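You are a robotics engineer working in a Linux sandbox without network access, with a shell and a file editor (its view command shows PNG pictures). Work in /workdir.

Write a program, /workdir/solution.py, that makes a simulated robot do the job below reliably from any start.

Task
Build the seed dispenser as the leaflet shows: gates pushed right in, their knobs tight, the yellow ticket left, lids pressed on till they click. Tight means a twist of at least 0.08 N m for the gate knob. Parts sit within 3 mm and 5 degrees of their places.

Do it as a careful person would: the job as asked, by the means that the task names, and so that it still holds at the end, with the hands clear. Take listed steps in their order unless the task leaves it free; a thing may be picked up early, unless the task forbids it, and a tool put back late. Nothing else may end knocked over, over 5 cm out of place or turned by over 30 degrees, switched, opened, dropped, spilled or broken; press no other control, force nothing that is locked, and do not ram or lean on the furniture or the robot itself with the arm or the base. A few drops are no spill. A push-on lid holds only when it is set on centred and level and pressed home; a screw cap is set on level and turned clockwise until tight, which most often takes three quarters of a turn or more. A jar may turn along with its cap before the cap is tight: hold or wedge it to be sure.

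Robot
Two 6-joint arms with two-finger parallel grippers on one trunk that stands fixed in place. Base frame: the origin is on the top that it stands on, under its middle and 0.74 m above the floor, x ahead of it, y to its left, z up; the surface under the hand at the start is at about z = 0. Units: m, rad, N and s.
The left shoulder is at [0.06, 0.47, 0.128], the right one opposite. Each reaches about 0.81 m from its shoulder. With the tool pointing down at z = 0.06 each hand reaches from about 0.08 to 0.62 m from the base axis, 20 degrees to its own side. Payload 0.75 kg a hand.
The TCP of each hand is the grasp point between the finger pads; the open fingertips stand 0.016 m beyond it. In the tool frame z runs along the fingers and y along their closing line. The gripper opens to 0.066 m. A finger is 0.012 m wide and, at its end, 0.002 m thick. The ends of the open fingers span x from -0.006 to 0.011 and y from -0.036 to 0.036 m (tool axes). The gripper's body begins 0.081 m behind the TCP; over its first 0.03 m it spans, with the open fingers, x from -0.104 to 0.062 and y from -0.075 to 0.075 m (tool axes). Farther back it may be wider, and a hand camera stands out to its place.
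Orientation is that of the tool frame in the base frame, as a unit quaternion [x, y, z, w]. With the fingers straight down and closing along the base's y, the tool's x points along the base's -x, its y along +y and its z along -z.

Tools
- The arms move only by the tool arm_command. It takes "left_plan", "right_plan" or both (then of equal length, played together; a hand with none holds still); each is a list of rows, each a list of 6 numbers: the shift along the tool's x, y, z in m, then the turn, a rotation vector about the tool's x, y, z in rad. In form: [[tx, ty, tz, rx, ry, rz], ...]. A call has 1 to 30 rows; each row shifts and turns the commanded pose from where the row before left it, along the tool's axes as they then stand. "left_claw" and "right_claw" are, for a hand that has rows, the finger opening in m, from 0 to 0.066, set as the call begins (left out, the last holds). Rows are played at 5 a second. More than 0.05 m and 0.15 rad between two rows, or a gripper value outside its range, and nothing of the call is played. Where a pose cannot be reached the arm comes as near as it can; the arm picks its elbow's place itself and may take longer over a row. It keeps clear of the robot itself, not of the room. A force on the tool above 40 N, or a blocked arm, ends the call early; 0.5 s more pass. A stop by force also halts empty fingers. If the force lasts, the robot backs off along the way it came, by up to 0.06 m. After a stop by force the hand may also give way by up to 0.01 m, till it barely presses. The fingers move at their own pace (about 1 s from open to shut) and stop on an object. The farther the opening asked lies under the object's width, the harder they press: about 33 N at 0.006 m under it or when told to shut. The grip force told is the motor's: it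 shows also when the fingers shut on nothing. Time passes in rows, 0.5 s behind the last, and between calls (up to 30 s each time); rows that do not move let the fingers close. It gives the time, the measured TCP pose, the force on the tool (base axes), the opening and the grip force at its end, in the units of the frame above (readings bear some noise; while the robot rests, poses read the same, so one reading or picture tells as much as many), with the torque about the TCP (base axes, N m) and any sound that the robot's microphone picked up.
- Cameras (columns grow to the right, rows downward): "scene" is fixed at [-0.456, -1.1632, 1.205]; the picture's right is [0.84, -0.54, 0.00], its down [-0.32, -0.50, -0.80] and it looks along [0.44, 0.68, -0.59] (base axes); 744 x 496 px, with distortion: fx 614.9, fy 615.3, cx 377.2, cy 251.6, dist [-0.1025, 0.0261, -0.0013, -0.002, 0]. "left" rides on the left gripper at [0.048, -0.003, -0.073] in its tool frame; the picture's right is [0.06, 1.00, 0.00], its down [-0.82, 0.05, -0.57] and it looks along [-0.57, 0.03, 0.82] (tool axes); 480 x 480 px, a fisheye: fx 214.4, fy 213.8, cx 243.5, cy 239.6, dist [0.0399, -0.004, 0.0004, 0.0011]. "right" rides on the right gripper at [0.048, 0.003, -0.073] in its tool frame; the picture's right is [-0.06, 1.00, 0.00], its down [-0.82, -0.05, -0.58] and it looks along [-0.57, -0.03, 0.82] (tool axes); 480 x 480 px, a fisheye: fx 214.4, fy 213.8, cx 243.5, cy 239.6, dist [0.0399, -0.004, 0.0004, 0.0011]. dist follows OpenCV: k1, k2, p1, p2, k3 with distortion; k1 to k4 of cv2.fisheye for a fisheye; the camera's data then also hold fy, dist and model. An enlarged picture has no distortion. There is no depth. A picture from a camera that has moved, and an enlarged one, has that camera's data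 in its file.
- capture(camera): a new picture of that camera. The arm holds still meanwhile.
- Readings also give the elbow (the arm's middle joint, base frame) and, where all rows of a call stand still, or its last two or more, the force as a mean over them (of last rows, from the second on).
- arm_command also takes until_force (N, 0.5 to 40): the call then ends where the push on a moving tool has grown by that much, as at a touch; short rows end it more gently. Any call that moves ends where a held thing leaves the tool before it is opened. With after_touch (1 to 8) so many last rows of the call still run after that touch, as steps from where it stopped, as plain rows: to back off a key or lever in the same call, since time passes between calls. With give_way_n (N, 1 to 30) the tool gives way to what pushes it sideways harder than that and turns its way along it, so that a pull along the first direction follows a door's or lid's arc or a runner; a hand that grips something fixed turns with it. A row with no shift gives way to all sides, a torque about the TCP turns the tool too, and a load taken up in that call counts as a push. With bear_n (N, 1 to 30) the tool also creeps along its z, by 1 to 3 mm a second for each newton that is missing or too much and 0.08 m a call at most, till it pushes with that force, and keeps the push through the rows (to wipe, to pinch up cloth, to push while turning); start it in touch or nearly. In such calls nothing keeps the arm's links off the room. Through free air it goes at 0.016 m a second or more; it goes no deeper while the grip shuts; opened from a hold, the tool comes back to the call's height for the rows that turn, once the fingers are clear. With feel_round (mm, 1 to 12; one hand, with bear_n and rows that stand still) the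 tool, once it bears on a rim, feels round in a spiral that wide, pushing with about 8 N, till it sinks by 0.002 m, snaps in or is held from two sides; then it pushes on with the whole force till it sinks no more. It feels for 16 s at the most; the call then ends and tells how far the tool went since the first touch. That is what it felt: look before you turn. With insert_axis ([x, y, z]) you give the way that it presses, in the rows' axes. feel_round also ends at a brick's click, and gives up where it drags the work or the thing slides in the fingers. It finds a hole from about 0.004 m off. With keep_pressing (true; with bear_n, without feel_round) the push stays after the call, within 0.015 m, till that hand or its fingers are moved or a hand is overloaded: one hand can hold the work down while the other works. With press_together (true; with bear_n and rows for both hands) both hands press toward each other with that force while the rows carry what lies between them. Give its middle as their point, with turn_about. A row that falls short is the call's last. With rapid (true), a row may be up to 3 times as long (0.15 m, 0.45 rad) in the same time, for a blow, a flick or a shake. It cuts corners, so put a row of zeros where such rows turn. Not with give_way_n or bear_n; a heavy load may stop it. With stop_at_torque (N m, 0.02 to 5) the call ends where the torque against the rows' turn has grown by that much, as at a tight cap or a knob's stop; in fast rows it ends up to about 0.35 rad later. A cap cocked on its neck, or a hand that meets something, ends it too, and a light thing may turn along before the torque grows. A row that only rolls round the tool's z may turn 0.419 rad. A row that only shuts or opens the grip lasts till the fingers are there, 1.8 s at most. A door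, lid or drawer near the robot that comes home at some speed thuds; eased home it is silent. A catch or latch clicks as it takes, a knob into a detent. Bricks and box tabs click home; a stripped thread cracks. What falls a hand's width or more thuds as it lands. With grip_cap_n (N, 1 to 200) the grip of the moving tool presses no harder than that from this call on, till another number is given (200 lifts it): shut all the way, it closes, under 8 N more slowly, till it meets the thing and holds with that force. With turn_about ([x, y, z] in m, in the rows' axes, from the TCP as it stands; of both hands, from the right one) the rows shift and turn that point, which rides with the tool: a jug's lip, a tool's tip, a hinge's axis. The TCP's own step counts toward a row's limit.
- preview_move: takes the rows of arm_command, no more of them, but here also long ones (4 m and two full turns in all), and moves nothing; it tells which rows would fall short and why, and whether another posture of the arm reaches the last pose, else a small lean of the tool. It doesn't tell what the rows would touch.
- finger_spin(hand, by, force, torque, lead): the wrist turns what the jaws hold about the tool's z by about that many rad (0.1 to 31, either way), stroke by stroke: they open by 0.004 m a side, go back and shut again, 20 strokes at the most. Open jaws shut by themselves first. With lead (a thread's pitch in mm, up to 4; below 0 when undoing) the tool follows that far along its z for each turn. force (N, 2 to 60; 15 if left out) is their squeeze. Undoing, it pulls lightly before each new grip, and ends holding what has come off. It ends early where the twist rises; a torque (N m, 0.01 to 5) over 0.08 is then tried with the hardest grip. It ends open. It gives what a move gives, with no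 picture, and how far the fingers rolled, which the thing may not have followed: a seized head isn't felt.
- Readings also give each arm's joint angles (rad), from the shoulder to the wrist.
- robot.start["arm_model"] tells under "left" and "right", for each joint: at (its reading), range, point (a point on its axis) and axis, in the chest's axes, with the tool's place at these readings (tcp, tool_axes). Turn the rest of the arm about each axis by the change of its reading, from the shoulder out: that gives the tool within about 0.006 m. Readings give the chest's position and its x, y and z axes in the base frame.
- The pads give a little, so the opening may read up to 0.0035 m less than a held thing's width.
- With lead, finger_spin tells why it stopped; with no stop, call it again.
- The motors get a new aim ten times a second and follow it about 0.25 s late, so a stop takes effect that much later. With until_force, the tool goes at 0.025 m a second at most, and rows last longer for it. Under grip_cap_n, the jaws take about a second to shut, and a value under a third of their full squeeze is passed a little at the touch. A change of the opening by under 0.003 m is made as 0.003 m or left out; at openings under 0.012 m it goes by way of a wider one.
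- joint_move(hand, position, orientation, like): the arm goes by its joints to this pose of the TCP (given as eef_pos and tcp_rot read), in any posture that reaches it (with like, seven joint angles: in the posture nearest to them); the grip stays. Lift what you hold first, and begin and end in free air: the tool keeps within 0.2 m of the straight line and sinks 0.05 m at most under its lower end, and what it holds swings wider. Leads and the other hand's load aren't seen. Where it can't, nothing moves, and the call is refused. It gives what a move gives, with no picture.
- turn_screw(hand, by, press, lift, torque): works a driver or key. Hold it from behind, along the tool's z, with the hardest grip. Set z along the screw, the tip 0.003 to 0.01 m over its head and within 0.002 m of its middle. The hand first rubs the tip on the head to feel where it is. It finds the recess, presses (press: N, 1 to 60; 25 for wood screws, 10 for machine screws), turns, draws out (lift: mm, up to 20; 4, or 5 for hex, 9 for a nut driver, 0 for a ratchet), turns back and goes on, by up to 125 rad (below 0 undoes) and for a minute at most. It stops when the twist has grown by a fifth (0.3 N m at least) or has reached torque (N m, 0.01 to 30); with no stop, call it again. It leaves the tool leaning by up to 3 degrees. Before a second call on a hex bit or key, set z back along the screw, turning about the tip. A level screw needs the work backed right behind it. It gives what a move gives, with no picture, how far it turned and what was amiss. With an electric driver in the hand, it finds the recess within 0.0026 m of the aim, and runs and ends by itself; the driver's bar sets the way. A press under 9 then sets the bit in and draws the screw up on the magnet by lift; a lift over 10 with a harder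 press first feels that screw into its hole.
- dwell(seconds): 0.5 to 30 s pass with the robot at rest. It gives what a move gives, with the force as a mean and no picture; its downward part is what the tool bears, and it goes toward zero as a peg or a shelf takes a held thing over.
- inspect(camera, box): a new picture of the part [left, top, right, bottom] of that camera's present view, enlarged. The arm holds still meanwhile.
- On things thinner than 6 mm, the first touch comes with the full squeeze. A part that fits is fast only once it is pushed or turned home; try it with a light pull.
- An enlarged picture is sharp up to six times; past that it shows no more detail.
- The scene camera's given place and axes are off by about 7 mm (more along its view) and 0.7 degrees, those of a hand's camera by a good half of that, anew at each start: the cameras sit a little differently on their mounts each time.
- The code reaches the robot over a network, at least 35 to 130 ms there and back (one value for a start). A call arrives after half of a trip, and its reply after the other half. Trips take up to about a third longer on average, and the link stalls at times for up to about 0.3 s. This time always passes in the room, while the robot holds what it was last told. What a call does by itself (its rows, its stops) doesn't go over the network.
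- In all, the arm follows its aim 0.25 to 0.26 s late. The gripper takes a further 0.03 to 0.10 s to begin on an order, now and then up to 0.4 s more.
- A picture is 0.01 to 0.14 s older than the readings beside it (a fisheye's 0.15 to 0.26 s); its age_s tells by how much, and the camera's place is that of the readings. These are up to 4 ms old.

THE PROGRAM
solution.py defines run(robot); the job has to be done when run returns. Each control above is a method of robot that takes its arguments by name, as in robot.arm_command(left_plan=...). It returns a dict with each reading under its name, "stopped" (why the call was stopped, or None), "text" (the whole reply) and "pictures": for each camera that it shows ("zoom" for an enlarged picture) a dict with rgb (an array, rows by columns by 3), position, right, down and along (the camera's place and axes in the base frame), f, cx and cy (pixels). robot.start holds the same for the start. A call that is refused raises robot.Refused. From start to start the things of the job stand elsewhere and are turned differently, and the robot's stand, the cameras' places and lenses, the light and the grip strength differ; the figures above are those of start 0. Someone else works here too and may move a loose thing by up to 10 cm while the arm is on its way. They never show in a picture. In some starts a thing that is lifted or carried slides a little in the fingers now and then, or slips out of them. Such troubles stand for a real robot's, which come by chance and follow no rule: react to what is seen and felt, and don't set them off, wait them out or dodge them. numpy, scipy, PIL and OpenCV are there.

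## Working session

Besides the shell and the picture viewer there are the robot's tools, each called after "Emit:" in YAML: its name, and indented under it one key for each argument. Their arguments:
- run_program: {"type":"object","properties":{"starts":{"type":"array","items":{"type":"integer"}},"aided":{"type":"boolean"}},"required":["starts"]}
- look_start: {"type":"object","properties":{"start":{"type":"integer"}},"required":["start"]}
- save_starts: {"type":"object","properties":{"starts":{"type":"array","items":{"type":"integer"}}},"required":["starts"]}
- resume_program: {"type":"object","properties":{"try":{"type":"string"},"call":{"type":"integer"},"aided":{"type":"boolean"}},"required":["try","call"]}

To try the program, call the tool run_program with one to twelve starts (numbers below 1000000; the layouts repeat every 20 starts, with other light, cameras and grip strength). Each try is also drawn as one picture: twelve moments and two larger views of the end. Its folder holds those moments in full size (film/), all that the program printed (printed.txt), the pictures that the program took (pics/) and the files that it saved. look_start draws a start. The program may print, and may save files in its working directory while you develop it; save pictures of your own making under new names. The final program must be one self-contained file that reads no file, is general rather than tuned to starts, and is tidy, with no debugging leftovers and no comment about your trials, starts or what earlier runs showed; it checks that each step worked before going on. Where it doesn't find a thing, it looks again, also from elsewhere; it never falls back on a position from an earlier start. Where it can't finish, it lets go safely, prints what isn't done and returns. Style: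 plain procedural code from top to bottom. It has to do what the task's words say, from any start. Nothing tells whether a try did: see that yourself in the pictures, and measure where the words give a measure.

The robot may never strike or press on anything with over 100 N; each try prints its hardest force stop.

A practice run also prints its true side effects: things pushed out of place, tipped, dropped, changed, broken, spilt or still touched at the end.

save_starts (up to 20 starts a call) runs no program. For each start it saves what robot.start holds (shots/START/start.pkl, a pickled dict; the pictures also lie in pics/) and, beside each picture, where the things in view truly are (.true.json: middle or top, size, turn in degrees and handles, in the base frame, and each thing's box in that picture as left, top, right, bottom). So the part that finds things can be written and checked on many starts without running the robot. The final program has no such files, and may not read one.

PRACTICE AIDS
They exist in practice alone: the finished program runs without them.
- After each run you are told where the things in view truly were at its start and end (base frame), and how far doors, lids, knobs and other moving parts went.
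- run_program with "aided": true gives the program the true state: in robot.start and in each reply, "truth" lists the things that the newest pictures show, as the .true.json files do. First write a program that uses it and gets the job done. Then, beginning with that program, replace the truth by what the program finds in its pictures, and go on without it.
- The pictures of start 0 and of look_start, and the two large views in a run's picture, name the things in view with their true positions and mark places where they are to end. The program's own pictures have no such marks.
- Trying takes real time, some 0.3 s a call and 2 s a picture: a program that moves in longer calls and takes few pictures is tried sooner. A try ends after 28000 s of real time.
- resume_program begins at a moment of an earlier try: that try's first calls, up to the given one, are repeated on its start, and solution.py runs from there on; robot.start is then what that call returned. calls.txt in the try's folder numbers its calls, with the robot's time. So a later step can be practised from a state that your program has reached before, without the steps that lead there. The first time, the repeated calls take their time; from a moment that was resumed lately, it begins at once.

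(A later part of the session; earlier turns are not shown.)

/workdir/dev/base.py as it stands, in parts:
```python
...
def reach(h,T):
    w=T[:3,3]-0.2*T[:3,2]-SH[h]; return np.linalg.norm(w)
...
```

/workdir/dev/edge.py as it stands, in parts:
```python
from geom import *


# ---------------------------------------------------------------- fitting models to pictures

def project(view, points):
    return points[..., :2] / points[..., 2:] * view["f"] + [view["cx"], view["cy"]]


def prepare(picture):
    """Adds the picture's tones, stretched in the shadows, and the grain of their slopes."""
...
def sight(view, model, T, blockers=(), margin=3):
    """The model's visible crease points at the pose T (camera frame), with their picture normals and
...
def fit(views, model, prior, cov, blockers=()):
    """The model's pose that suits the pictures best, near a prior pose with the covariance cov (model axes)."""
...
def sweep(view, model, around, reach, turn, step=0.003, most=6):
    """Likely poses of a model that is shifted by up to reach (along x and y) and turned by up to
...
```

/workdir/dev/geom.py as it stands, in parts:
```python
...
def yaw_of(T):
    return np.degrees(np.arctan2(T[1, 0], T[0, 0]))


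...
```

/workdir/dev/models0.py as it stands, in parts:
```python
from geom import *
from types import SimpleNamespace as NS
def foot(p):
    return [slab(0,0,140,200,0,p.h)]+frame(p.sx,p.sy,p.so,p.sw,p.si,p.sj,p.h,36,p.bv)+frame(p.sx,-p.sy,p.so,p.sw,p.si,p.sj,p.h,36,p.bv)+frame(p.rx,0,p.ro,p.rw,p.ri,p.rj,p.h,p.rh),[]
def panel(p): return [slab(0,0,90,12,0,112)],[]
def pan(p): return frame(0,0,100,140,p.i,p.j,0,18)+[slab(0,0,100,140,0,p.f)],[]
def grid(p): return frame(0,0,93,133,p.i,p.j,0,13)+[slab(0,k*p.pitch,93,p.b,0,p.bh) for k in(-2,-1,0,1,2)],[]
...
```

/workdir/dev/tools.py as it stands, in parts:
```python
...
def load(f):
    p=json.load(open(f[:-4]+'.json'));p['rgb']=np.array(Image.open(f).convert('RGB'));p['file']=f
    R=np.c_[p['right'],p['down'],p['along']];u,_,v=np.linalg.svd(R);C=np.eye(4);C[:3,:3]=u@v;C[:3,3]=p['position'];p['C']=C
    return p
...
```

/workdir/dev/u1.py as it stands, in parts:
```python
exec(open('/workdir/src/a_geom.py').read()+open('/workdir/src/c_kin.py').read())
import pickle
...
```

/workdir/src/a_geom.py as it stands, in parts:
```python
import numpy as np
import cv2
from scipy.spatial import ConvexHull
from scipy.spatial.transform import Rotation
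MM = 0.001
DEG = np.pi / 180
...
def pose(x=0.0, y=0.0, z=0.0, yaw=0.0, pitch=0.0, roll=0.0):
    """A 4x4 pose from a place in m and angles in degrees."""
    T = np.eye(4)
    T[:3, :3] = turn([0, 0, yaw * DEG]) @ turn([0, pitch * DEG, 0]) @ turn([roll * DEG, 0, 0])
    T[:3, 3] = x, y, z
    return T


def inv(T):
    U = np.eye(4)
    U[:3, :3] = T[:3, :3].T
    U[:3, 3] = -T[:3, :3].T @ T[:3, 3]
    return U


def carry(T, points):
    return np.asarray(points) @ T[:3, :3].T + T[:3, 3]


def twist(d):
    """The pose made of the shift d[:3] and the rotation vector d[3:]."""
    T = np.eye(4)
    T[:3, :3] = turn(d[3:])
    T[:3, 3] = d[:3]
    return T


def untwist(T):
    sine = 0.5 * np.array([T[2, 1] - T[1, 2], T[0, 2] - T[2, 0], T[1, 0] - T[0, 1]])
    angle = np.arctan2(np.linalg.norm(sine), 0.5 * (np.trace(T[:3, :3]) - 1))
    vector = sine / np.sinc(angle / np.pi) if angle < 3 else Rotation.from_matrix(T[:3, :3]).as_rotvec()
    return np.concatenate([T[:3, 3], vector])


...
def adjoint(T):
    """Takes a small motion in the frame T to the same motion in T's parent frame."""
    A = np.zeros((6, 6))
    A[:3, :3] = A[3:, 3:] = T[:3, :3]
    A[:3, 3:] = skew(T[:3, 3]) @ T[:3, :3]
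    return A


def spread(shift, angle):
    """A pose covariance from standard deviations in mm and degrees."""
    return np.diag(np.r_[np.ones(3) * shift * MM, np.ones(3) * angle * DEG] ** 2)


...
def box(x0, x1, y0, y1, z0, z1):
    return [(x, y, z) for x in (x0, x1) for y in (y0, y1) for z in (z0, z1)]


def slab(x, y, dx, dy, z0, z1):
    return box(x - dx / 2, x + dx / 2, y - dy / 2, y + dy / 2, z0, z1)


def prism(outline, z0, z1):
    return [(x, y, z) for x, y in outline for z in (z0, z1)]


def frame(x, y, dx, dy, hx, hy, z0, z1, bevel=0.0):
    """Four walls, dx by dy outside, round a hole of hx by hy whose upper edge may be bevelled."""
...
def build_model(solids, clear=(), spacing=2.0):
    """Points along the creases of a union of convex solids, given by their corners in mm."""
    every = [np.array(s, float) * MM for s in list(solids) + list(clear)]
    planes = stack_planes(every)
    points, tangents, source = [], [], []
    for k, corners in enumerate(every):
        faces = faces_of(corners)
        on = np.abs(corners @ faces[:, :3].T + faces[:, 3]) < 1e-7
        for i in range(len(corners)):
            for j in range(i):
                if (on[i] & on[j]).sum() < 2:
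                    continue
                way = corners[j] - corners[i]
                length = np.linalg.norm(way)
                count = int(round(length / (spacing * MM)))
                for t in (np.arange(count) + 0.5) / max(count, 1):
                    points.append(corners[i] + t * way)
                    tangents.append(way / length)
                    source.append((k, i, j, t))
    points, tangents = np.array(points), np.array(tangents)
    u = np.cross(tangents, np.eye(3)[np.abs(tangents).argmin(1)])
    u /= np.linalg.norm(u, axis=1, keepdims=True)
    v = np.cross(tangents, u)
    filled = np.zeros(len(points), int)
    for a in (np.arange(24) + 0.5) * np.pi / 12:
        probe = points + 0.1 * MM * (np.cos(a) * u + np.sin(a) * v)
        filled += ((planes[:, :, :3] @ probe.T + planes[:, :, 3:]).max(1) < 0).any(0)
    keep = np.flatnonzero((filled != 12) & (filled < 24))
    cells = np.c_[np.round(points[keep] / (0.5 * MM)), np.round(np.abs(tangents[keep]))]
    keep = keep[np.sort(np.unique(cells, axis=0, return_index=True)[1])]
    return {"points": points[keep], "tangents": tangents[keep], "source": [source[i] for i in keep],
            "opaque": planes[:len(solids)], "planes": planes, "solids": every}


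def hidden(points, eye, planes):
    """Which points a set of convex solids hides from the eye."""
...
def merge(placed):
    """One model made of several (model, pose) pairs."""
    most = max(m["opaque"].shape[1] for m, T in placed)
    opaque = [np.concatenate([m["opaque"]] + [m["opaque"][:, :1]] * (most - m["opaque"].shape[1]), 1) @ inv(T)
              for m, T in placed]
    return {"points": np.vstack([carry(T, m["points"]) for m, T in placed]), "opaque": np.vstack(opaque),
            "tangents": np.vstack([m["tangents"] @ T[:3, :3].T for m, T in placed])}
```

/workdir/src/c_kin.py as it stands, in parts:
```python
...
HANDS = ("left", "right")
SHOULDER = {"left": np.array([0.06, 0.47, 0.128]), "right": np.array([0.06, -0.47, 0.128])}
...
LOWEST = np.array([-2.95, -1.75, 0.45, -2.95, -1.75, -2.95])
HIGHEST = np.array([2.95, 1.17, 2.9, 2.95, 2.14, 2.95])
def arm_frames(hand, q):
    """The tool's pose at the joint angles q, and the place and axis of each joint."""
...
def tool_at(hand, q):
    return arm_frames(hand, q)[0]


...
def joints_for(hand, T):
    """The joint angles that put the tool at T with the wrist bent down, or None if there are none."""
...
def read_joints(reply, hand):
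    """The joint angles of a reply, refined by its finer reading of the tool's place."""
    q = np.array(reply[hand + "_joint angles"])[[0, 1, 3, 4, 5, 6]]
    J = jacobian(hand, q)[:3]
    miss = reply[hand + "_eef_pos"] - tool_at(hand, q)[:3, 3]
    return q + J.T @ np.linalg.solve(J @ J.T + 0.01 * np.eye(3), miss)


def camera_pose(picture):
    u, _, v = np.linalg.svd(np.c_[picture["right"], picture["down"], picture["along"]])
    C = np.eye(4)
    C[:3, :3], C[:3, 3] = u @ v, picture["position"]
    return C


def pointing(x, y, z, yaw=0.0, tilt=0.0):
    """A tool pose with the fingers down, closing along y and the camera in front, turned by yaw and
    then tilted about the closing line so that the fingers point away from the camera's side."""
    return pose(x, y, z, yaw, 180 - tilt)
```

View /tmp/a.png

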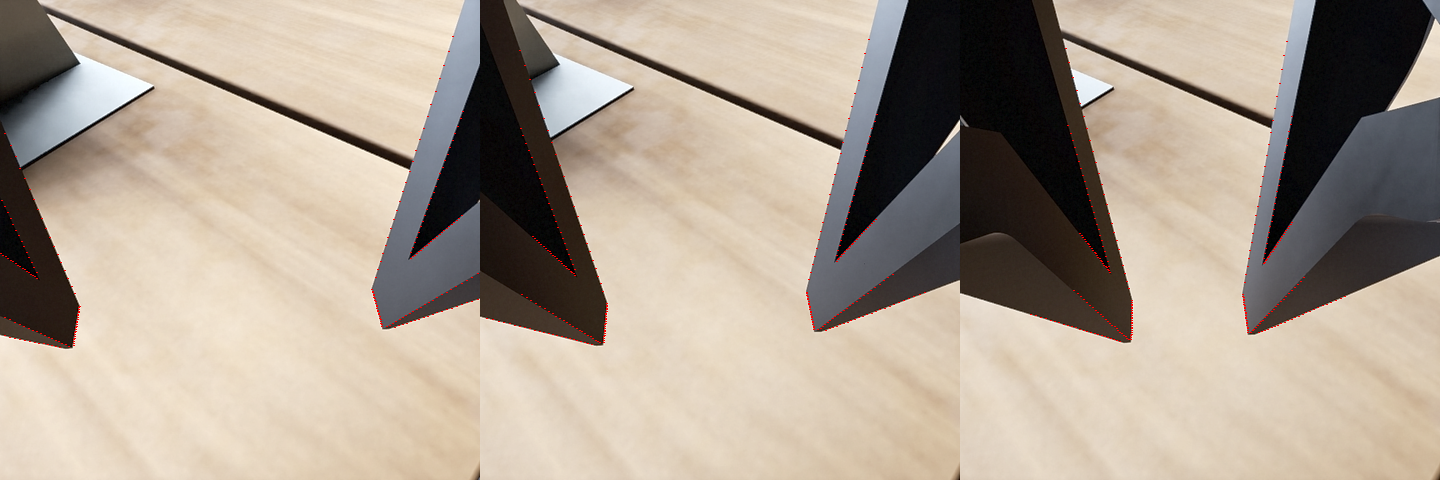

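```bash
cd /workdir/src; python - <<'E'
s=open('a_geom.py').read()
s=s.replace('''import numpy as np
import cv2
''','''from types import SimpleNamespace

import cv2
import numpy as np
''')
s=s.replace('''    return {"points": points[keep], "tangents": tangents[keep], "source": [source[i] for i in keep],
            "opaque": planes[:len(solids)], "planes": planes, "solids": every}
''','''    corners = np.vstack(every)
    return {"points": points[keep], "tangents": tangents[keep], "opaque": planes[:len(solids)], "planes": planes,
            "low": corners.min(0), "high": corners.max(0)}
''')
s=s.replace("points, tangents, source = [], [], []","points, tangents = [], []").replace("                    source.append((k, i, j, t))\n","").replace("for k, corners in enumerate(every):","for corners in every:")
s=s.replace('''    return {"points": np.vstack([carry(T, m["points"]) for m, T in placed]), "opaque": np.vstack(opaque),
''','''    points = np.vstack([carry(T, m["points"]) for m, T in placed])
    return {"points": points, "opaque": np.vstack(opaque), "low": points.min(0), "high": points.max(0),
''')
s+='''

def corners_of(model):
    return np.array(box(*np.c_[model["low"], model["high"]].ravel()))


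def middle_of(model):
    return (model["low"] + model["high"]) / 2


def radius_of(model):
    return np.linalg.norm(model["high"] - model["low"]) / 2


'''
open('a_geom.py','w').write(s)
s=open('../dev/edge.py').read().replace("from geom import *\n\n\n","")
open('d_edge.py','w').write(s+"\n\n")
E
cat > b_parts.py <<'E'
# ---------------------------------------------------------------- the parts (mm; x away from the front, y left, z up)

def ring(x, radius, count):
    return [(x + radius * np.cos(a), radius * np.sin(a)) for a in np.arange(count) * 2 * np.pi / count]


SIDES = (1, -1)
SHAPES = {
    "foot": [slab(0, 0, 139, 199, 0, 12)] + frame(0, 0, 107, 148, 102, 142, 12, 17)
    + [wall for s in SIDES for wall in frame(0, s * 84, 98.8, 20.8, 90.8, 12.8, 12, 36, 1)],
    "panel": [slab(0, 0, 90, 12, 1, 111) + slab(0, 0, 88, 10, 0, 112)],
    "pan": [slab(0, 0, 100, 140, 0, 2)] + frame(0, 0, 100, 140, 95.6, 135.6, 0, 18),
    "grid": frame(0, 0, 93, 133, 85.5, 126, 0, 13) + [slab(0, k * 21.2, 93, 4, 0, 13) for k in range(-2, 3)],
    "bracket": [box(-49, 49, -26.3, 26.3, 16, 32), box(41, 45, -59, 59, 32, 48)]
    + [solid for s in SIDES for solid in (box(s * 18.8, s * 49, -94, 94, 16, 32), box(-49, 49, s * 63.7, s * 94, 16, 32),
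                                          box(-49, 49, s * 74.6, s * 94, 0, 32))],
    "spout": frame(0, 0, 36, 36, 28, 28, 0, 36) + frame(0, 0, 56, 56, 28, 28, 36, 39.5)
    + frame(0, 0, 56, 56, 28, 28, 45.2, 49) + frame(0, 0, 49, 49, 40.7, 40.7, 49, 64, 1)
    + [box(-38, -28, -28, 28, 36, 39.5), box(25, 28, -28, 28, 39.5, 45.2)]
    + [prism([(-38, s * 28), (-38, s * 23), (-34, s * 20.4), (28, s * 20.4), (28, s * 28)], 39.5, 45.2) for s in SIDES],
    "gate": [prism([(x, s * y) for x, y in ((-49, 12), (-39, 20), (46, 20), (49, 17)) for s in SIDES], 0, 3.8),
             slab(-36, 0, 15.7, 15.7, 3.8, 17), prism(ring(-36, 3, 6), 17, 27)],
    "knob": [prism(ring(0, 13, 12), 0, 20)],
    "hopper": frame(-42.6, 0, 9.8, 50, 3.8, 43.8, 88.5, 104, 0.8) + [slab(-42.6, 0, 9.8, 50, 88.5, 90.5)]
    + [[(-22 + k * x, s * y, z) for x, z in ((1.9, 40), (4.9, 40), (4.9, 107), (3.9, 107), (1.9, 105)) for y in (22, 26)]
       for k in SIDES for s in SIDES],
    "pane": [slab(0, 0, 3, 51, 0, 62)],
    "ticket": [slab(0, 0, 3, 43, 0, 45)],
    "lid": [slab(0, 0, 68.5, 50.5, 0, 6.5), slab(0, 0, 75.6, 57.6, 6.5, 8.9), slab(0, 0, 30.3, 6.9, 8.9, 23)],
    "block": [slab(0, 0, 112, 80, 0, 23.6)],
    "rack": [slab(0, 0, 151, 65, 0, 15.7)],
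}
SEE_THROUGH = {"hopper": frame(0, 0, 76, 58, 70, 52, 40, 115) + frame(0, 0, 40, 40, 34, 34, 0, 15.7)}
MODELS = {kind: build_model(solids, SEE_THROUGH.get(kind, ())) for kind, solids in SHAPES.items()}

# What stands in the two holders at the start.
CONTENTS = {
    "block": [("panel 1", pose(0, 0.024, 0.006)), ("panel 2", pose(0, -0.024, 0.006))],
    "rack": [(name, pose(x, 0, 0.006)) for name, x in
             (("ticket 1", -0.06), ("ticket 2", -0.02), ("pane 1", 0.02), ("pane 2", 0.06))],
}

# The hand in the tool frame. A finger's y counts outward from its tip's face.
FINGER_LINES = [((8.95, 0, 16), (-1.14, 0, 16)), ((-1.14, 0, 16), (-19.08, 5.02, -36)),
                ((9, 1.38, 16), (14.22, 13.14, -10)), ((8.95, 0, 16), (15.97, 3.88, -20)),
                ((2.8, 1.76, -1.69), (6.25, 3.75, -20)), ((2.8, 1.76, -1.69), (-7.07, 4.57, -30))]
FINGER = [[(x, y, 16.3) for x in (-1.5, 9.3) for y in (0, 1.6)] + [(x, y, -45) for x in (-23, 25) for y in (5.5, 27)],
          box(-24, 28, 6, 28, -81, -45)]
FINGERS = {s: build_model([np.multiply(solid, (1, s, 1)) for solid in FINGER], spacing=3.5) for s in SIDES}
PALM = build_model([box(-23, 23, -75, 75, -118, -81), box(20, 62, -10, 10, -106, -82), box(-108, -20, -24, 24, -152, -105),
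                    box(-30, 30, -36, 36, -230, -118)], spacing=9)
ARM_LINK = build_model([box(-36, 36, -36, 36, -30, 330)], spacing=20)
POLE = build_model([slab(20, 0, 60, 60, 0, 1000), slab(20, 0, 130, 130, 0, 50)], spacing=100)


def kind_of(name):
    return name.split()[0]


def finger_creases(opening):
    """The creases of both fingers that the hand's own camera sees."""
    lines = np.array([np.add(line, (0, opening / MM / 2, 0)) * (1, s, 1) for line in FINGER_LINES for s in SIDES]) * MM
    way = lines[:, 1] - lines[:, 0]
    points = (lines[:, :1] + np.linspace(0.06, 0.97, 20)[:, None] * way[:, None]).reshape(-1, 3)
    return {"points": points, "tangents": np.repeat(way / np.linalg.norm(way, axis=1, keepdims=True), 20, 0),
            "opaque": np.zeros((0, 4, 4)), "low": points.min(0), "high": points.max(0)}


E
cat >> c_kin.py <<'E'


def weight_on_joints(hand, q):
    """Roughly the torque that the arm's own weight puts on each joint."""
    T, places, axes = arm_frames(hand, q)
    torque = np.zeros(6)
    for weight, at, joints in ((8, places[1:3].mean(0), 2), (7, places[2:4].mean(0), 3), (9, places[3] + 0.07 * T[:3, 2], 6)):
        arm = at - places[:joints]
        torque[:joints] += weight * (arm[:, 0] * axes[:joints, 1] - arm[:, 1] * axes[:joints, 0])
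    return torque


E
cat > e_belief.py <<'E'
# ---------------------------------------------------------------- what is known about where things are
#
# One Kalman filter holds the arms' errors, the cameras' places and every part's pose in the frame of what
# carries it (the table, a hand or another part). Each entry has six uncertain numbers.

state = SimpleNamespace()
DRIFT = spread(0.8, 0.25)


class Trouble(Exception):
    """A step did not go as it should."""


def believe(name, parent, value, cov):
    """Starts a new estimate, independent of all others."""
    if name not in state.slot:
        state.slot[name] = slice(len(state.cov), len(state.cov) + 6)
        state.cov = np.pad(state.cov, (0, 6))
    slot = state.slot[name]
    state.cov[slot, :] = state.cov[:, slot] = 0
    state.cov[slot, slot] = cov
    state.value[name], state.parent[name] = value, parent


def loosen(name, cov):
    state.cov[state.slot[name], state.slot[name]] += cov


def start_beliefs(robot):
    state.robot, state.reply = robot, robot.start
    state.slot, state.value, state.parent, state.cov = {}, {}, {}, np.zeros((0, 0))
    state.q, state.aim, state.looked_from, state.lead = {}, {}, {}, {}
    state.things, state.mounted = [], []
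    for hand in HANDS:
        state.q[hand] = state.aim[hand] = state.looked_from[hand] = read_joints(robot.start, hand)
        mount = inv(tool_at(hand, state.q[hand])) @ camera_pose(robot.start["pictures"][hand])
        believe(hand + " offsets", None, np.zeros(6), np.eye(6) * (1.5 * DEG) ** 2)
        believe(hand + " sag", None, np.zeros(6), np.diag(np.array([0.01, 0.25, 0.35, 1, 1, 0.01]) * DEG) ** 2)
        believe(hand + " base", None, pose(*SHOULDER[hand]), spread(2, 0.3))
        believe(hand + " drift", None, np.eye(4), DRIFT)
        believe(hand + " camera", hand, mount, spread(3.5, 0.6))
        believe(hand + " fingers", hand, np.eye(4), spread((2, 0.3, 1), (0.3, 1, 0.3)))


def true_tool(hand, q):
    """Where the tool truly is when the joints read q."""
    T = tool_at(hand, q + state.value[hand + " offsets"] + state.value[hand + " sag"] * weight_on_joints(hand, q))
    T[:3, 3] -= SHOULDER[hand]
    return state.value[hand + " base"] @ T @ state.value[hand + " drift"]


def where(name):
    """A thing's believed pose in the base frame."""
    if name is None:
        return np.eye(4)
    if name in HANDS:
        return state.tool[name]
    return where(state.parent[name]) @ state.value[name]


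def refresh():
    state.tool = {hand: true_tool(hand, state.q[hand]) for hand in HANDS}


def dependence(name):
    """How a thing's pose (as a motion in the base frame) depends on the filter's numbers."""
    if name is None:
        return np.zeros((6, len(state.cov)))
    if name not in HANDS:
        J = dependence(state.parent[name])
        J[:, state.slot[name]] = adjoint(where(name))
        return J
    J = dependence(None)
    _, places, axes = arm_frames(name, state.q[name])
    J[:, state.slot[name + " offsets"]] = np.vstack([np.cross(places, axes).T, axes.T])
    J[:, state.slot[name + " sag"]] = J[:, state.slot[name + " offsets"]] * weight_on_joints(name, state.q[name])
    J[:, state.slot[name + " base"]] = adjoint(state.value[name + " base"])
    J[:, state.slot[name + " drift"]] = adjoint(where(name))
    return J


def relative(name, other):
    """How a thing's pose against another's depends on the filter's numbers, and its covariance (own axes)."""
    H = adjoint(inv(where(name))) @ (dependence(name) - dependence(other))
    return H, H @ state.cov @ H.T


def let_drift():
    """What is left of an arm's error after calibration changes as the arm moves."""
    for hand in HANDS:
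        moved = np.linalg.norm((state.q[hand] - state.looked_from[hand]) * [1, 1, 1, 0.6, 0.6, 0.4])
        if moved < 1e-3:
            continue
        kept = 0.99 * np.exp(-0.5 * (moved / 0.35) ** 2)
        name = hand + " drift"
        state.value[name] = twist(kept * untwist(state.value[name]))
        state.cov[state.slot[name], :] *= kept
        state.cov[:, state.slot[name]] *= kept
        loosen(name, (1 - kept ** 2) * DRIFT)
        state.looked_from[hand] = state.q[hand]
    refresh()


def absorb(H, information, pull):
    """Takes in a measurement of H times the filter's numbers, given as its information matrix and vector."""
    PH = state.cov @ H.T
    gain = PH @ np.linalg.inv(np.eye(6) + information @ H @ PH)
    change = gain @ pull
    state.cov -= gain @ information @ PH.T
    state.cov = (state.cov + state.cov.T) / 2
    for name, slot in state.slot.items():
        value = state.value[name]
        state.value[name] = value + change[slot] if value.ndim == 1 else value @ twist(change[slot])
    refresh()


def carried_by(name, carrier):
    while name is not None and name != carrier:
        name = state.parent.get(name)
    return name == carrier


def held_in(hand):
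    return [name for name in state.things if state.parent[name] == hand]


def opening_of(hand):
    return state.reply[hand + "_opening"]


def hand_bodies(T, opening):
    return [(FINGERS[s], T @ pose(0, s * opening / 2)) for s in SIDES] + [(PALM, T)]


def link_bodies(hand, q):
    _, places, axes = arm_frames(hand, q)
    bodies = []
    for start, end in ((places[1], places[2]), (places[2], places[3])):
        along = (end - start) / np.linalg.norm(end - start)
        T = pose(*start)
        T[:3, :3] = np.c_[np.cross(axes[1], along), axes[1], along]
        bodies.append((ARM_LINK, T))
    return bodies


def arm_bodies(hand):
    return hand_bodies(where(hand), opening_of(hand)) + link_bodies(hand, state.q[hand])


def thing_bodies(but=()):
    return [(MODELS[kind_of(name)], where(name)) for name in state.things if name not in but]


def other_hand(hand):
    return HANDS[1 - HANDS.index(hand)]


E
cat > f_move.py <<'E'
# ---------------------------------------------------------------- moving

# How far a joint's command has to lead it, backward and forward, against its friction.
FRICTION = np.array([[-0.12, -0.9, -0.4, -0.2, -0.25, -0.15], [0.1, 0.5, 0.35, 0.25, 0.2, 0.15]]) * DEG
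PARKED = {"left": pointing(0.27, 0.42, 0.26), "right": pointing(0.25, -0.36, 0.26)}


def note(reply):
    state.reply = reply
    for hand in HANDS:
        state.q[hand] = read_joints(reply, hand)
    refresh()
    return reply


def joints_to(hand, T):
    """The joint readings at which the tool is truly at T, or None if it is out of reach."""
    wanted = T @ inv(where(hand)) @ tool_at(hand, state.q[hand]) if False else T
    for attempt in range(3):
        q = joints_for(hand, wanted)
        if q is None:
            return None
        wanted = wanted @ inv(true_tool(hand, q)) @ T
    return joints_for(hand, wanted)


def reach_for(hand, T):
    q = joints_to(hand, T)
    if q is None:
        raise Trouble("the %s arm can't reach where it has to" % hand)
    return q


def span(hand, a, b):
    """How far the tool's far ends move between two sets of joint angles."""
    d = untwist(inv(tool_at(hand, a)) @ tool_at(hand, b))
    return max(np.linalg.norm(d[:3]), 0.25 * np.linalg.norm(d[3:]), 0.25 * np.abs(b - a).max())


def subdivide(hand, path, step):
    points = [path[0]]
    for end in path[1:]:
        start = points[-1]
        middle = (start + end) / 2
        count = max(1, int(np.ceil((span(hand, start, middle) + span(hand, middle, end)) / step)))
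        points += [start + (end - start) * (k + 1) / count for k in range(count)]
    return points


def send(hand, path, step=0.025, rest=0, claw=None):
    """Commands the arm along joint angles, at most step a row, and then rests for some rows."""
    poses = [tool_at(hand, q) for q in subdivide(hand, [state.aim[hand]] + list(path), step)]
    rows = [untwist(inv(a) @ b).tolist() for a, b in zip(poses, poses[1:])] + [[0.0] * 6] * rest
    for first in range(0, len(rows), 30):
        order = {hand + "_plan": rows[first:first + 30]}
        if claw is not None:
            order[hand + "_claw"] = float(np.clip(claw, 0, 0.066))
        if note(state.robot.arm_command(**order))["stopped"]:
            state.aim[hand] = state.q[hand]
            raise Trouble("the %s arm was stopped: %s" % (hand, state.reply["stopped"]))
    state.aim[hand] = path[-1]


def set_claw(hand, opening):
    send(hand, [state.aim[hand]], rest=2, claw=opening)
    for attempt in range(4):
        before = opening_of(hand)
        send(hand, [state.aim[hand]])
        if abs(opening_of(hand) - before) < 0.0004:
            break


def nudge(hand, T, learn=True, step=0.01):
    """One short move to the true pose T. Each joint's command leads it by its friction, which is learnt on the way."""
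    start, goal = state.q[hand], reach_for(hand, T)
    way = np.sign(goal - start) * (np.abs(goal - start) > np.array([0.03, 0.04, 0.06, 0.1, 0.1, 0.15]) * DEG)
    lead, side, joints = state.lead[hand], (way > 0).astype(int), np.arange(6)
    send(hand, [np.where(way != 0, goal + lead[side, joints], state.aim[hand])], step)
    if learn:
        moved = (state.q[hand] - start) * way > 0.06 * DEG
        now = state.aim[hand] - state.q[hand]
        lead[side, joints] += np.where(moved, 0.6 * (now - lead[side, joints]), way * 0.08 * DEG)
        state.lead[hand] = lead.clip(FRICTION - DEG, FRICTION + DEG)


def steer(hand, T, point=(0, 0, 0), within=(1, 1, 1), tries=8):
    """Brings a point of the tool to where it is at the pose T, to within so many mm along the base's axes."""
    for attempt in range(tries + 1):
        miss = carry(T, point) - carry(where(hand), point)
        skewed = np.linalg.norm(untwist(inv(T) @ where(hand))[3:])
        if (np.abs(miss) < np.multiply(within, MM)).all() and skewed < 0.8 * DEG * min(2.0, max(1.0, min(within))):
            return True
        if attempt < tries:
            nudge(hand, T)
    return False


def glide(hand, T, step=0.012, rest=0):
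    """A straight move to the true pose T."""
    start = where(hand)
    change = untwist(inv(start) @ T)
    count = max(1, int(np.ceil(max(np.linalg.norm(change[:3]), 0.25 * np.linalg.norm(change[3:])) / step)))
    path = [state.q[hand]] + [reach_for(hand, start @ twist(change * (k + 1) / count)) for k in range(count)]
    offset, commands = state.aim[hand] - state.q[hand], []
    for before, after in zip(path, path[1:]):
        way = np.sign(after - before) * (np.abs(after - before) > 0.03 * DEG)
        offset = np.where(way != 0, state.lead[hand][(way > 0).astype(int), np.arange(6)], offset)
        commands.append(after + offset)
    send(hand, commands, 0.03, rest)


def raised(T, height):
    return pose(0, 0, height) @ T


# ---------------------------------------------------------------- keeping clear

def obstacles_for(hand, but=(), other_arm=True):
    """All that a hand must not meet, with the bounds that make a quick first test."""
    bodies = thing_bodies(list(but) + held_in(hand)) + [(POLE, np.eye(4))] + state.unknown
    if other_arm:
        bodies += arm_bodies(other_hand(hand))
    return {"bodies": [(model, inv(T)) for model, T in bodies],
            "low": np.array([carry(T, corners_of(model)).min(0) for model, T in bodies]),
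            "high": np.array([carry(T, corners_of(model)).max(0) for model, T in bodies])}


def clearance(bodies, obstacles, enough=0.02):
    """The least gap between some bodies and the obstacles or the table, told up to enough."""
    least = enough
    for model, T in bodies:
        points = carry(T, model["points"][::max(1, len(model["points"]) // 200)])
        least = min(least, points[:, 2].min())
        near = (obstacles["low"] < points.max(0) + enough).all(1) & (obstacles["high"] > points.min(0) - enough).all(1)
        for k in np.flatnonzero(near):
            other, back = obstacles["bodies"][k]
            local = carry(back, points)
            local = local[((local > other["low"] - enough) & (local < other["high"] + enough)).all(1)]
            if len(local):
                least = min(least, (other["planes"][:, :, :3] @ local.T + other["planes"][:, :, 3:]).max(1).min())
    return least


def arm_clearance(hand, q, obstacles, opening=None, enough=0.02):
    T = true_tool(hand, q)
    bodies = hand_bodies(T, opening_of(hand) if opening is None else opening) + link_bodies(hand, q)
    return clearance(bodies + [(MODELS[kind_of(name)], T @ state.value[name]) for name in held_in(hand)], obstacles, enough)


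def lifted(q, angle):
    """The same posture with the upper arm drawn back, which raises the hand and brings it in."""
    return (q + np.array([0, -1, 0.25, 0, 0.5, 0]) * angle).clip(LOWEST, HIGHEST)


def find_path(hand, goal):
    """Joint angles by which the arm gets to the goal in free air, or None."""
    start, obstacles = state.q[hand], obstacles_for(hand)
    ends = [(true_tool(hand, q)[:3, 3], arm_clearance(hand, q, obstacles)) for q in (start, goal)]

    def free(a, b):
        for q in subdivide(hand, [a, b], 0.015)[1:]:
            at = true_tool(hand, q)[:3, 3]
            needed = min([0.018] + [0.6 * gap + 0.1 * np.linalg.norm(at - end) - 0.001 for end, gap in ends])
            if arm_clearance(hand, q, obstacles) < needed:
                return False
        return True

    if free(start, goal):
        return [goal]
    angles = (0, 0.1, 0.2, 0.35, 0.5, 0.7, 0.9)
    ups = [(a, lifted(start, a)) for a in angles if free(start, lifted(start, a))]
    downs = [(b, lifted(goal, b)) for b in angles if free(lifted(goal, b), goal)]
    for _, up, down in sorted(((a + b, up, down) for a, up in ups for b, down in downs), key=lambda way: way[0]):
        if free(up, down):
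            return [up, down, goal]
    return None


def travel(hand, T, claw=None, rest=2):
    """Takes the tool through free air to the true pose T."""
    goal = reach_for(hand, T)
    path = find_path(hand, goal)
    if path is None and not state.parked[other_hand(hand)]:
        park(other_hand(hand))
        path = find_path(hand, goal)
    if path is None:
        raise Trouble("the %s arm has no free way" % hand)
    state.parked[hand] = False
    path = subdivide(hand, [state.aim[hand]] + path, 0.028)[1:]
    last = path[-2] if len(path) > 1 else state.aim[hand]
    send(hand, path[:-1] + [last + (goal - last) * share for share in (0.6, 0.9, 1)], 0.034, rest, claw)
    state.lead[hand] = FRICTION.copy()


def park(hand):
    if not state.parked[hand]:
        state.parked[hand] = True
        travel(hand, PARKED[hand], rest=0)
        state.parked[hand] = True


E
sed -i 's/    wanted = T @ inv(where(hand)) @ tool_at(hand, state.q\[hand\]) if False else T/    wanted = T/' f_move.py
cat > g_look.py <<'E'
# ---------------------------------------------------------------- looking

GOOD_MATCH = 0.35


def fisheye_pixels(hand, rays):
    lens = state.robot.start["pictures"][hand]
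    K = np.array([[lens["f"], 0, lens["cx"]], [0, lens["fy"], lens["cy"]], [0, 0, 1]])
    return cv2.fisheye.distortPoints(np.array([rays], float), K, np.array(lens["dist"], float))[0]


def photograph(hand, points, margin=0.06):
    """An enlarged picture that shows these points."""
    let_drift()
    X = carry(inv(where(hand + " camera")), points)
    rays = (X[:, :2] / X[:, 2:].clip(0.02)).clip(-1.9, 1.9)
    middle = (rays.min(0) + rays.max(0)) / 2
    half = np.maximum((rays.max(0) - rays.min(0)) / 2 + margin, 0.12)
    a, b, c, d = fisheye_pixels(hand, middle + half * [(-1, -1), (1, -1), (-1, 1), (1, 1)])
    window = np.clip([max(a[0], c[0]), max(a[1], b[1]), min(b[0], d[0]), min(c[1], d[1])], [0, 0, 20, 20], [460, 460, 480, 480])
    window[2:] = np.maximum(window[2:], window[:2] + 20)
    view = prepare(state.robot.inspect(camera=hand, box=[int(round(v)) for v in window])["pictures"]["zoom"])
    view["hand"] = hand
    return view


def outline_of(names):
    return np.vstack([carry(where(name), corners_of(MODELS[kind_of(name)])) for name in names])


def in_the_way(eye, model, T, bodies):
    """Those of the bodies that may hide some of a model from the eye."""
    target = carry(T, middle_of(model)) - eye
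    distance = np.linalg.norm(target)
    kept = []
    for other, U in bodies:
        centre = carry(U, middle_of(other)) - eye
        along = np.clip(centre @ target / distance ** 2, 0, 1)
        if np.linalg.norm(centre - along * target) < radius_of(other) + along * radius_of(model):
            kept.append((other, U))
    return kept


def blockers_for(view, model, T, but):
    hand = view["hand"]
    bodies = thing_bodies(but) + arm_bodies(hand)[:2] + arm_bodies(other_hand(hand))
    return in_the_way(where(hand + " camera")[:3, 3], model, T, bodies)


def body_of(names):
    """One model of several things, in the frame of the first."""
    if len(names) == 1:
        return MODELS[kind_of(names[0])]
    back = inv(where(names[0]))
    return merge([(MODELS[kind_of(name)], back @ where(name)) for name in names])


def fit_in(view, model, T, cov, blockers):
    found = fit([dict(view, eye=where(view["hand"] + " camera"))], model, T, cov, blockers)
    information = np.linalg.inv(found["cov"]) - np.linalg.inv(cov)
    return dict(found, information=information, slope=np.linalg.solve(cov, untwist(inv(T) @ found["pose"])))


def accept(view, name, found, floor, centre):
    """Updates the beliefs by a fit, which is trusted to no better than the covariance floor about a point of the model."""
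    change = untwist(inv(where(name)) @ found["pose"])
    about = adjoint(pose(*centre))
    soften = np.linalg.inv(np.eye(6) + found["information"] @ (about @ floor @ about.T + np.diag(0.05 * change) ** 2))
    absorb(relative(name, view["hand"] + " camera")[0], soften @ found["information"],
           soften @ (found["information"] @ change + found["slope"]))


def sense(view, names, floor=spread(0.2, 0.2)):
    """Fits things, taken as one body, near where they are believed to be. Tells how well they match, or
    None if too little of them is in view."""
    model, T = body_of(names), where(names[0])
    cov = 1.5 * relative(names[0], view["hand"] + " camera")[1] + spread(0.3, 0.2)
    found = fit_in(view, model, T, cov, blockers_for(view, model, T, names))
    if found["count"] < 20:
        return None
    if found["match"] > GOOD_MATCH:
        accept(view, names[0], found, floor, middle_of(model))
    return found["match"]


def calibrate_fingers(hand):
    """Finds where the camera truly sits on the hand, by the fingers that it sees."""
    for opening in (0.066, 0.03):
        set_claw(hand, opening)
        model, name = finger_creases(opening_of(hand)), hand + " fingers"
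        view = photograph(hand, carry(where(name), model["points"]))
        for attempt in range(2):
            cov = relative(name, hand + " camera")[1] + spread(0.3, 0.2)
            found = fit_in(view, model, where(name), cov, ())
            if found["match"] > GOOD_MATCH:
                accept(view, name, found, spread(0.15, 0.15), (0, 0, 0))
    set_claw(hand, 0.066)


def viewpoints(hand, target, distance, tilt):
    """Reachable tool poses from which the hand's camera looks at a point past the fingers, the handiest first."""
    obstacles, found = obstacles_for(hand), []
    ahead = np.degrees(np.arctan2(*(target - SHOULDER[hand])[1::-1]))
    for lean in (0, 15, 30, 45, 60, 75):
        for aside in (0, -25, 25, -50, 50, -75, 75):
            T = pointing(*target, ahead + aside, lean) @ pose(-0.045, 0, 0.073 - distance)
            q = joints_to(hand, T)
            if q is not None and q[2] > 0.6 and arm_clearance(hand, q, obstacles, enough=0.03) > 0.025:
                found.append((abs(lean - tilt) + 0.3 * abs(aside), T))
    return [T for _, T in sorted(found, key=lambda f: f[0])]


def guesses(view, model, around, reach, turns, cov, but):
    """Fits of a model that lies level somewhere around a pose, the best first."""
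    eye = where(view["hand"] + " camera")
    fits = []
    for T in sweep(dict(view, eye=eye), model, around, reach, turns, step=min(0.004, max(0.002, radius_of(model) / 14))):
        blockers = blockers_for(view, model, T, but)
        fits.append(fit_in(view, model, T, cov, blockers))
        fits[-1]["share"] = fits[-1]["count"] / max(1, (~hidden(model["points"], carry(inv(T), eye[:3, 3]), model["opaque"])).sum())
    return sorted(fits, key=lambda f: -f["match"] * min(1, f["share"] / 0.6))


E
cat > ../dev/build.sh <<'E'
#!/bin/bash
# build.sh [dev files...]
cd /workdir/src; cat [a-y]_*.py $(for f in "$@"; do echo /workdir/dev/$f; done) > /workdir/solution.py
E
chmod +x ../dev/build.sh; ../dev/build.sh; cd ..; time python -c "
from solution import *
for k,m in MODELS.items(): print(k,len(m['points']),m['planes'].shape)
print(len(PALM['points']),len(FINGERS[1]['points']))"
```

```text
foot 2638 (13, 7, 4)
panel 628 (1, 14, 4)
pan 748 (5, 6, 4)
grid 1712 (9, 6, 4)
bracket 1402 (8, 6, 4)
spout 1420 (20, 7, 4)
gate 416 (3, 10, 4)
knob 192 (1, 14, 4)
hopper 1816 (17, 7, 4)
pane 236 (1, 6, 4)
ticket 184 (1, 6, 4)
lid 620 (3, 6, 4)
block 432 (1, 6, 4)
rack 464 (1, 6, 4)
289 246
real	0m0.893s
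user	0m0.876s
sys	0m0.111s
```

```bash
cd /workdir/src; python - <<'E'
s=open('g_look.py').read()
i=s.index("def guesses("); g=s[i:]; s=s[:i]
s=s.replace("def sense(view",g.rstrip()+"\n\n\ndef sense(view")
s=s.replace('''    found = fit_in(view, model, T, cov, blockers_for(view, model, T, names))
    if found["count"] < 20:
        return None
''','''    doubt = np.sqrt(cov[0, 0] + cov[1, 1])
    if doubt > 0.012 and state.parent[names[0]] is None:
        narrowed = np.linalg.inv(np.linalg.inv(cov) + np.linalg.inv(spread((4, 4, 1000), (90, 90, 3))))
        found = (guesses(view, model, T, min(0.08, 2.5 * doubt), 8, narrowed, names) + [{"count": 0}])[0]
    else:
        found = fit_in(view, model, T, cov, blockers_for(view, model, T, names))
    if found["count"] < 20:
        return None
''')
open('g_look.py','w').write(s)
E
cat > h_find.py <<'E'
# ---------------------------------------------------------------- finding the parts

# Where the search for each kind begins (x, y, yaw), and how far it is likely turned from that.
SEARCH = {"foot": (0.40, 0.12, 0, 15), "pan": (0.38, 0.32, 95, 45), "bracket": (0.18, 0.31, 0, 45),
          "grid": (0.57, 0.29, 0, 45), "block": (0.46, 0.45, 0, 45), "gate": (0.24, 0.14, 0, 45),
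          "spout": (0.35, -0.09, 0, 40), "hopper": (0.46, -0.08, 0, 35), "rack": (0.42, -0.25, 0, 40),
          "lid": (0.22, -0.05, 0, 45), "knob": (0.2, -0.17, 0, 15)}
ON_TABLE = spread((30, 30, 0.2), (0.1, 0.1, 15))


def level(T, z=0.0):
    return pose(T[0, 3], T[1, 3], z, yaw_of(T))


def with_contents(name):
    return [other for other in state.things if other == name] + \
           [other for other in state.things if other != name and carried_by(other, name)]


def anchor(view, but=(), most=3):
    """Corrects the arm's errors by the known things that fill most of a picture."""
    back, shown = inv(where(view["hand"] + " camera")), []
    for name in state.things:
        if state.parent[name] is None and name not in but:
            model = MODELS[kind_of(name)]
            X = carry(back @ where(name), model["points"])
            uv = project(view, X)
            inside = (X[:, 2] > 0.02) & (uv > 0).all(1) & (uv < 480).all(1)
            if inside.mean() > 0.6:
                shown.append((inside.mean() * radius_of(model), name))
    for _, name in sorted(shown, reverse=True)[:most]:
        sense(view, with_contents(name), spread(0.4, 0.3))


def overlaps(model, T, but):
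    """Whether a model at T would stand where a known thing stands."""
    points = carry(T, model["points"])
    for name in state.things:
        if name not in but and state.parent[name] is None:
            other, local = MODELS[kind_of(name)], carry(inv(where(name)), points)
            if ((local > other["low"] + 0.004) & (local < other["high"] - 0.004))[:, :2].all(1).mean() > 0.1:
                return True
    return False


def nearer_hand(point):
    return "left" if point[1] > 0.02 else "right"


def look_over(centre, reach, height, attempt=0, hand=None):
    """A picture of a square of the table."""
    hand = hand or nearer_hand(centre)
    target = np.array([centre[0], centre[1], 0.3 * height])
    poses = viewpoints(hand, target, min(0.36, 2.2 * reach + 0.7 * height), 10 + 25 * (attempt % 2))
    if not poses:
        park(other_hand(hand))
        poses = viewpoints(hand, target, 0.3, 30)
    if not poses:
        return None
    travel(hand, poses[min(2 * attempt, len(poses) - 1)], claw=None if held_in(hand) else 0.066)
    return photograph(hand, np.array(slab(centre[0], centre[1], 2 * reach, 2 * reach, 0, 0.3 * height)), 0.0)


def enter(name, T):
    """Adds a thing that stands on the table, and what it holds, to the known things."""
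    believe(name, None, level(T), ON_TABLE)
    if name not in state.things:
        state.things.append(name)
        for inner, U in CONTENTS.get(name, ()):
            believe(inner, name, U, spread((0.5, 0.5, 0.3), (1.2, 1.2, 0.5)))
            state.things.append(inner)


def search(names, around, turns, attempt=0):
    """Looks for things of one kind near a pose, and tells which of them it didn't find."""
    kind, names, reach = kind_of(names[0]), list(names), 0.12
    inner = [(MODELS[kind_of(n)], U) for n, U in CONTENTS.get(kind, ()) if n not in state.things or state.parent[n] == kind]
    model = merge([(MODELS[kind], np.eye(4))] + inner)
    view = look_over(around[:3, 3], reach + 0.5 * radius_of(MODELS[kind]), model["high"][2], attempt)
    if view is None:
        return names
    ignored = [other for name in names for other in with_contents(name)]
    anchor(view, ignored)
    believe("probe", None, around, spread(0.01, 0.01))
    doubt = np.sqrt(np.diag(relative("probe", view["hand"] + " camera")[1]))
    cov = spread((3, 3, 0.7 + doubt[2] / MM), (0.3 + doubt[3] / DEG, 0.3 + doubt[4] / DEG, 3))
    for found in guesses(view, model, around, reach, turns, cov, ignored):
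        if not names or found["match"] < GOOD_MATCH or overlaps(model, found["pose"], ignored):
            continue
        close = photograph(view["hand"], carry(found["pose"], corners_of(model)))
        again = fit_in(close, model, found["pose"], cov, blockers_for(close, model, found["pose"], ignored))
        if again["match"] > GOOD_MATCH + 0.05:
            name = names.pop(0)
            enter(name, again["pose"])
            accept(close, name, again, spread(0.4, 0.3), middle_of(model))
            ignored = [other for other in ignored if other not in with_contents(name)]
    return names


def find(names, around, turns):
    """Searches outward from a pose until these things of one kind are found."""
    shifts = [(0, 0), (0, 0)] + sorted(((i * 0.17, j * 0.17) for i in range(-3, 4) for j in range(-5, 6) if i or j),
                                       key=np.linalg.norm)
    for attempt, shift in enumerate(shifts):
        T = pose(*shift) @ around
        if 0.05 < T[0, 3] < 0.72 and abs(T[1, 3] - 0.08) < 0.55 or not any(shift):
            names = search(names, T, turns if attempt == 0 else min(90, 2 * turns), attempt if attempt < 2 else 0)
        if not names:
            return
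    raise Trouble("can't find the " + kind_of(names[0]))


def survey():
    """Calibrates both hands and finds every part."""
    state.parked = {hand: False for hand in HANDS}
    state.unknown = [(build_model([box(100, 750, -400, 600, 0, 125)], spacing=500), np.eye(4))]
    for hand in HANDS:
        park(hand)
        calibrate_fingers(hand)
    for kind, (x, y, yaw, turns) in SEARCH.items():
        if kind == "spout":
            park("left")
            view = look_over(where("foot")[:3, 3] - [0.05, 0, 0], 0.17, 0.03, hand="right")
            if view is not None:
                anchor(view)
        names = [kind + " 1", kind + " 2"] if kind in ("gate", "spout", "hopper", "lid", "knob") else [kind]
        find(names, pose(x, y, 0, yaw), turns)
    state.unknown = []


E
cat > ../dev/z_dev.py <<'E'
# ================================================================ dev instrumentation
import time, pickle, os, traceback
from PIL import Image
np.set_printoptions(precision=2,suppress=True,linewidth=200)
DEV=SimpleNamespace(calls=0,shots=[],t0=time.time(),cpu0=time.process_time(),moves=[],n=0,verbose=False)
U6=np.array([1e3,1e3,1e3,1/DEG,1/DEG,1/DEG])
class Counted:
    def __init__(s,r): s.r=r; s.start=r.start; s.Refused=r.Refused
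    def __getattr__(s,k):
        f=getattr(s.r,k)
        def g(**a):
            DEV.calls+=1; r=f(**a)
            if k!='inspect':
                extra=[l for l in r['text'].split('\n') if not l.startswith(('clock','left_','right_','chest','left joints','right joints','truth'))]
                if extra: log('   >',k,' | '.join(extra)[:400])
            return r
        return g
def log(*a): print('[%d %.0fs]'%(DEV.calls,state.reply['clock'] if hasattr(state,'reply') else 0),*a,flush=True)
def show(T): return np.r_[T[:3,3]*1e3,Rotation.from_matrix(T[:3,:3]).as_euler('ZYX',degrees=True)[::-1]]
def draw(view,model,T,label,prior=None):
    im=(255*(view['rgb']/255.)**.75).astype(np.uint8)[::-1,::-1].copy()
    C=where(view['hand']+' camera') if 'eye0' not in view else view['eye0']
    for P,col in ((prior,(0,255,255)),(T,(255,0,0))):
        if P is None: continue
        s=sight(view,model,inv(C)@P)
        for x,y in np.round(479-s['uv']).astype(int)[::1 if P is T else 4]: im[y,x]=col
    cv2.putText(im,label,(3,14),0,.45,(255,0,255),1)
    DEV.n+=1;os.makedirs('ov',exist_ok=True);Image.fromarray(im).save('ov/%04d_%d.jpg'%(DEV.n,DEV.calls),quality=92)
_accept=accept
def accept(view,name,found,floor,centre):
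    d=untwist(inv(where(name))@found['pose']);sd=np.sqrt(np.diag(relative(name,view['hand']+' camera')[1]))
    log('  accept #%d'%DEV.n,view['hand'][0],name,'m=%.2f n=%d'%(found['match'],found['count']),'d',(d*U6).round(1),'sd',(sd*U6).round(1))
    _accept(view,name,found,floor,centre)
_sense=sense
def sense(view,names,*a,**k):
    DEV.last=None;m=_sense(view,names,*a,**k)
    if m is None or m<=GOOD_MATCH: log('  NO MATCH #%d'%DEV.n,view['hand'][0],names,m)
    return m
_fit_in=fit_in
def fit_in(view,model,T,cov,blockers):
    f=_fit_in(view,model,T,cov,blockers)
    if not getattr(DEV,'quiet',0): draw(view,model,f['pose'],'%d %s m=%.2f n=%d'%(DEV.n+1,view['hand'],f['match'],f['count']),T)
    return f
_guesses=guesses
def guesses(view,model,*a):
    DEV.quiet=1;r=_guesses(view,model,*a);DEV.quiet=0
    log('  guesses',['%.2f/%.1f@%d,%d,%d'%(f['match'],f['share'],*show(f['pose'])[[0,1,5]]) for f in r])
    if r: draw(view,model,r[0]['pose'],'%d sweep %.2f'%(DEV.n+1,r[0]['match']))
    return r
_send=send
def send(hand,path,*a,**k):
    q0=state.q[hand];_send(hand,path,*a,**k);DEV.moves.append((DEV.calls,hand,q0,state.q[hand],state.aim[hand],state.reply[hand+'_force'],state.reply[hand+'_moment']))
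def report():
    for n in state.slot:
        if n=='probe': continue
        v=state.value[n];sd=np.sqrt(np.diag(state.cov)[state.slot[n]])
        if v.ndim==1: print('  ',n.ljust(14),v/DEG,sd/DEG)
        else: print('  ',n.ljust(14),str(state.parent[n]).ljust(9),show(v).round(1),(sd*U6).round(1))
def checkpoint(tag):
    os.makedirs('ck',exist_ok=True)
    pickle.dump({k:v for k,v in vars(state).items() if k!='robot'},open('ck/%d.pkl'%DEV.calls,'wb'))
    log('CHECKPOINT',tag,'call',DEV.calls,'real %.0f cpu %.0f'%(time.time()-DEV.t0,time.process_time()-DEV.cpu0))
def restore(robot,path):
    vars(state).update(pickle.load(open(path,'rb')));state.robot=robot;DEV.calls=int(os.path.basename(path)[:-4]);note(robot.start)
def finish():
    pickle.dump(DEV.moves,open('moves.pkl','wb'));log('END real %.0f cpu %.0f'%(time.time()-DEV.t0,time.process_time()-DEV.cpu0))
E
cat > ../dev/exp2.py <<'E'
def run(robot):
    robot=Counted(robot);start_beliefs(robot);refresh()
    try:
        survey();checkpoint('survey');report()
        for hand,name in(('right','spout 1'),('left','foot')):
            park(other_hand(hand))
            for yaw in(-130,-60,0,40):
                if hand=='right': yaw=-yaw
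                T=pointing(*(where(name)[:3,3]+[-.04,0,.2]),yaw,5)
                if joints_to(hand,T) is None: continue
                travel(hand,T);anchor(photograph(hand,np.array(slab(*where(name)[:2,3],.3,.3,0,.02)),0))
        for h in HANDS: print(h,show(state.value[h+' fingers']),np.sqrt(np.diag(state.cov)[state.slot[h+' fingers']])*U6)
    except Exception: traceback.print_exc()
    finish()
E
python - <<'E'
s=open('/workdir/src/g_look.py').read()
s=s.replace('lens = state.robot.start["pictures"][hand]','lens = state.lens[hand]');open('/workdir/src/g_look.py','w').write(s)
s=open('/workdir/src/e_belief.py').read()
s=s.replace('''    state.things, state.mounted = [], []
''','''    state.things, state.mounted = [], []
    state.lens = {hand: {key: robot.start["pictures"][hand][key] for key in ("f", "fy", "cx", "cy", "dist")} for hand in HANDS}
''');open('/workdir/src/e_belief.py','w').write(s)
E
../dev/build.sh z_dev.py exp2.py
```

```text
(no output)
```

Emit:
run_program:
  starts: [1]

```text
start 1: the program ran to its end; ended at 3 s after 1 calls; force stops 0; side effects: none; picture: runs/009_start1/film.png
truly, at the start (base frame, m): dispenser foot middle [0.421, 0.105, 0.018], turned -88.0 degrees; bin bracket middle [0.247, 0.308, 0.024], turned -114.0 degrees; spill pan middle [0.415, 0.282, 0.009], turned 0.0 degrees; spill grid middle [0.6, 0.226, 0.007], turned -109.0 degrees; side panel middle [0.451, 0.434, 0.062], turned -67.0 degrees; spout housing middle [0.361, -0.05, 0.032], turned -80.0 degrees; slide gate middle [0.273, 0.138, 0.014], turned -105.0 degrees; seed hopper middle [0.489, -0.049, 0.058], turned -91.0 degrees; hopper pane middle [0.449, -0.253, 0.037], turned -86.0 degrees; chia price ticket middle [0.37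, -0.258, 0.029], turned -86.0 degrees; side panel middle [0.469, 0.39, 0.062], turned -67.0 degrees; spout housing middle [0.367, -0.147, 0.032], turned -98.0 degrees; slide gate middle [0.268, 0.064, 0.014], turned -90.0 degrees; seed hopper middle [0.469, -0.141, 0.058], turned -96.0 degrees; hopper pane middle [0.489, -0.25, 0.037], turned -86.0 degrees; flax price ticket middle [0.41, -0.256, 0.029], turned -86.0 degrees
truly, at the end (base frame, m): dispenser foot middle [0.421, 0.105, 0.018], turned -88.0 degrees; bin bracket middle [0.247, 0.308, 0.024], turned -114.0 degrees; spill pan middle [0.415, 0.282, 0.009], turned 0.0 degrees; spill grid middle [0.6, 0.226, 0.007], turned -109.0 degrees; side panel middle [0.451, 0.434, 0.062], turned -67.0 degrees; spout housing middle [0.361, -0.05, 0.032], turned -80.0 degrees; slide gate middle [0.273, 0.138, 0.014], turned -105.0 degrees; seed hopper middle [0.489, -0.049, 0.058], turned -91.0 degrees; hopper pane middle [0.449, -0.253, 0.037], turned -86.0 degrees; chia price ticket middle [0.37, -0.258, 0.029], turned -86.0 degrees; side panel middle [0.469, 0.39, 0.062], turned -67.0 degrees; spout housing middle [0.367, -0.147, 0.032], turned -98.0 degrees; slide gate middle [0.268, 0.064, 0.014], turned -90.0 degrees; seed hopper middle [0.469, -0.141, 0.058], turned -96.0 degrees; hopper pane middle [0.489, -0.25, 0.037], turned -86.0 degrees; flax price ticket middle [0.41, -0.256, 0.029], turned -86.0 degrees
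Traceback (most recent call last):
  File "solution.py", line 1225, in run
    survey();checkpoint('survey');report()
    ~~~~~~^^
  File "solution.py", line 1143, in survey
    park(hand)
    ~~~~^^^^^^
  File "solution.py", line 894, in park
    travel(hand, PARKED[hand], rest=0)
    ~~~~~~^^^^^^^^^^^^^^^^^^^^^^^^^^^^
  File "solution.py", line 883, in travel
    raise Trouble("the %s arm has no free way" % hand)
<run_path>.Trouble: the left arm has no free way
[1 3s] END real 3 cpu 0
```

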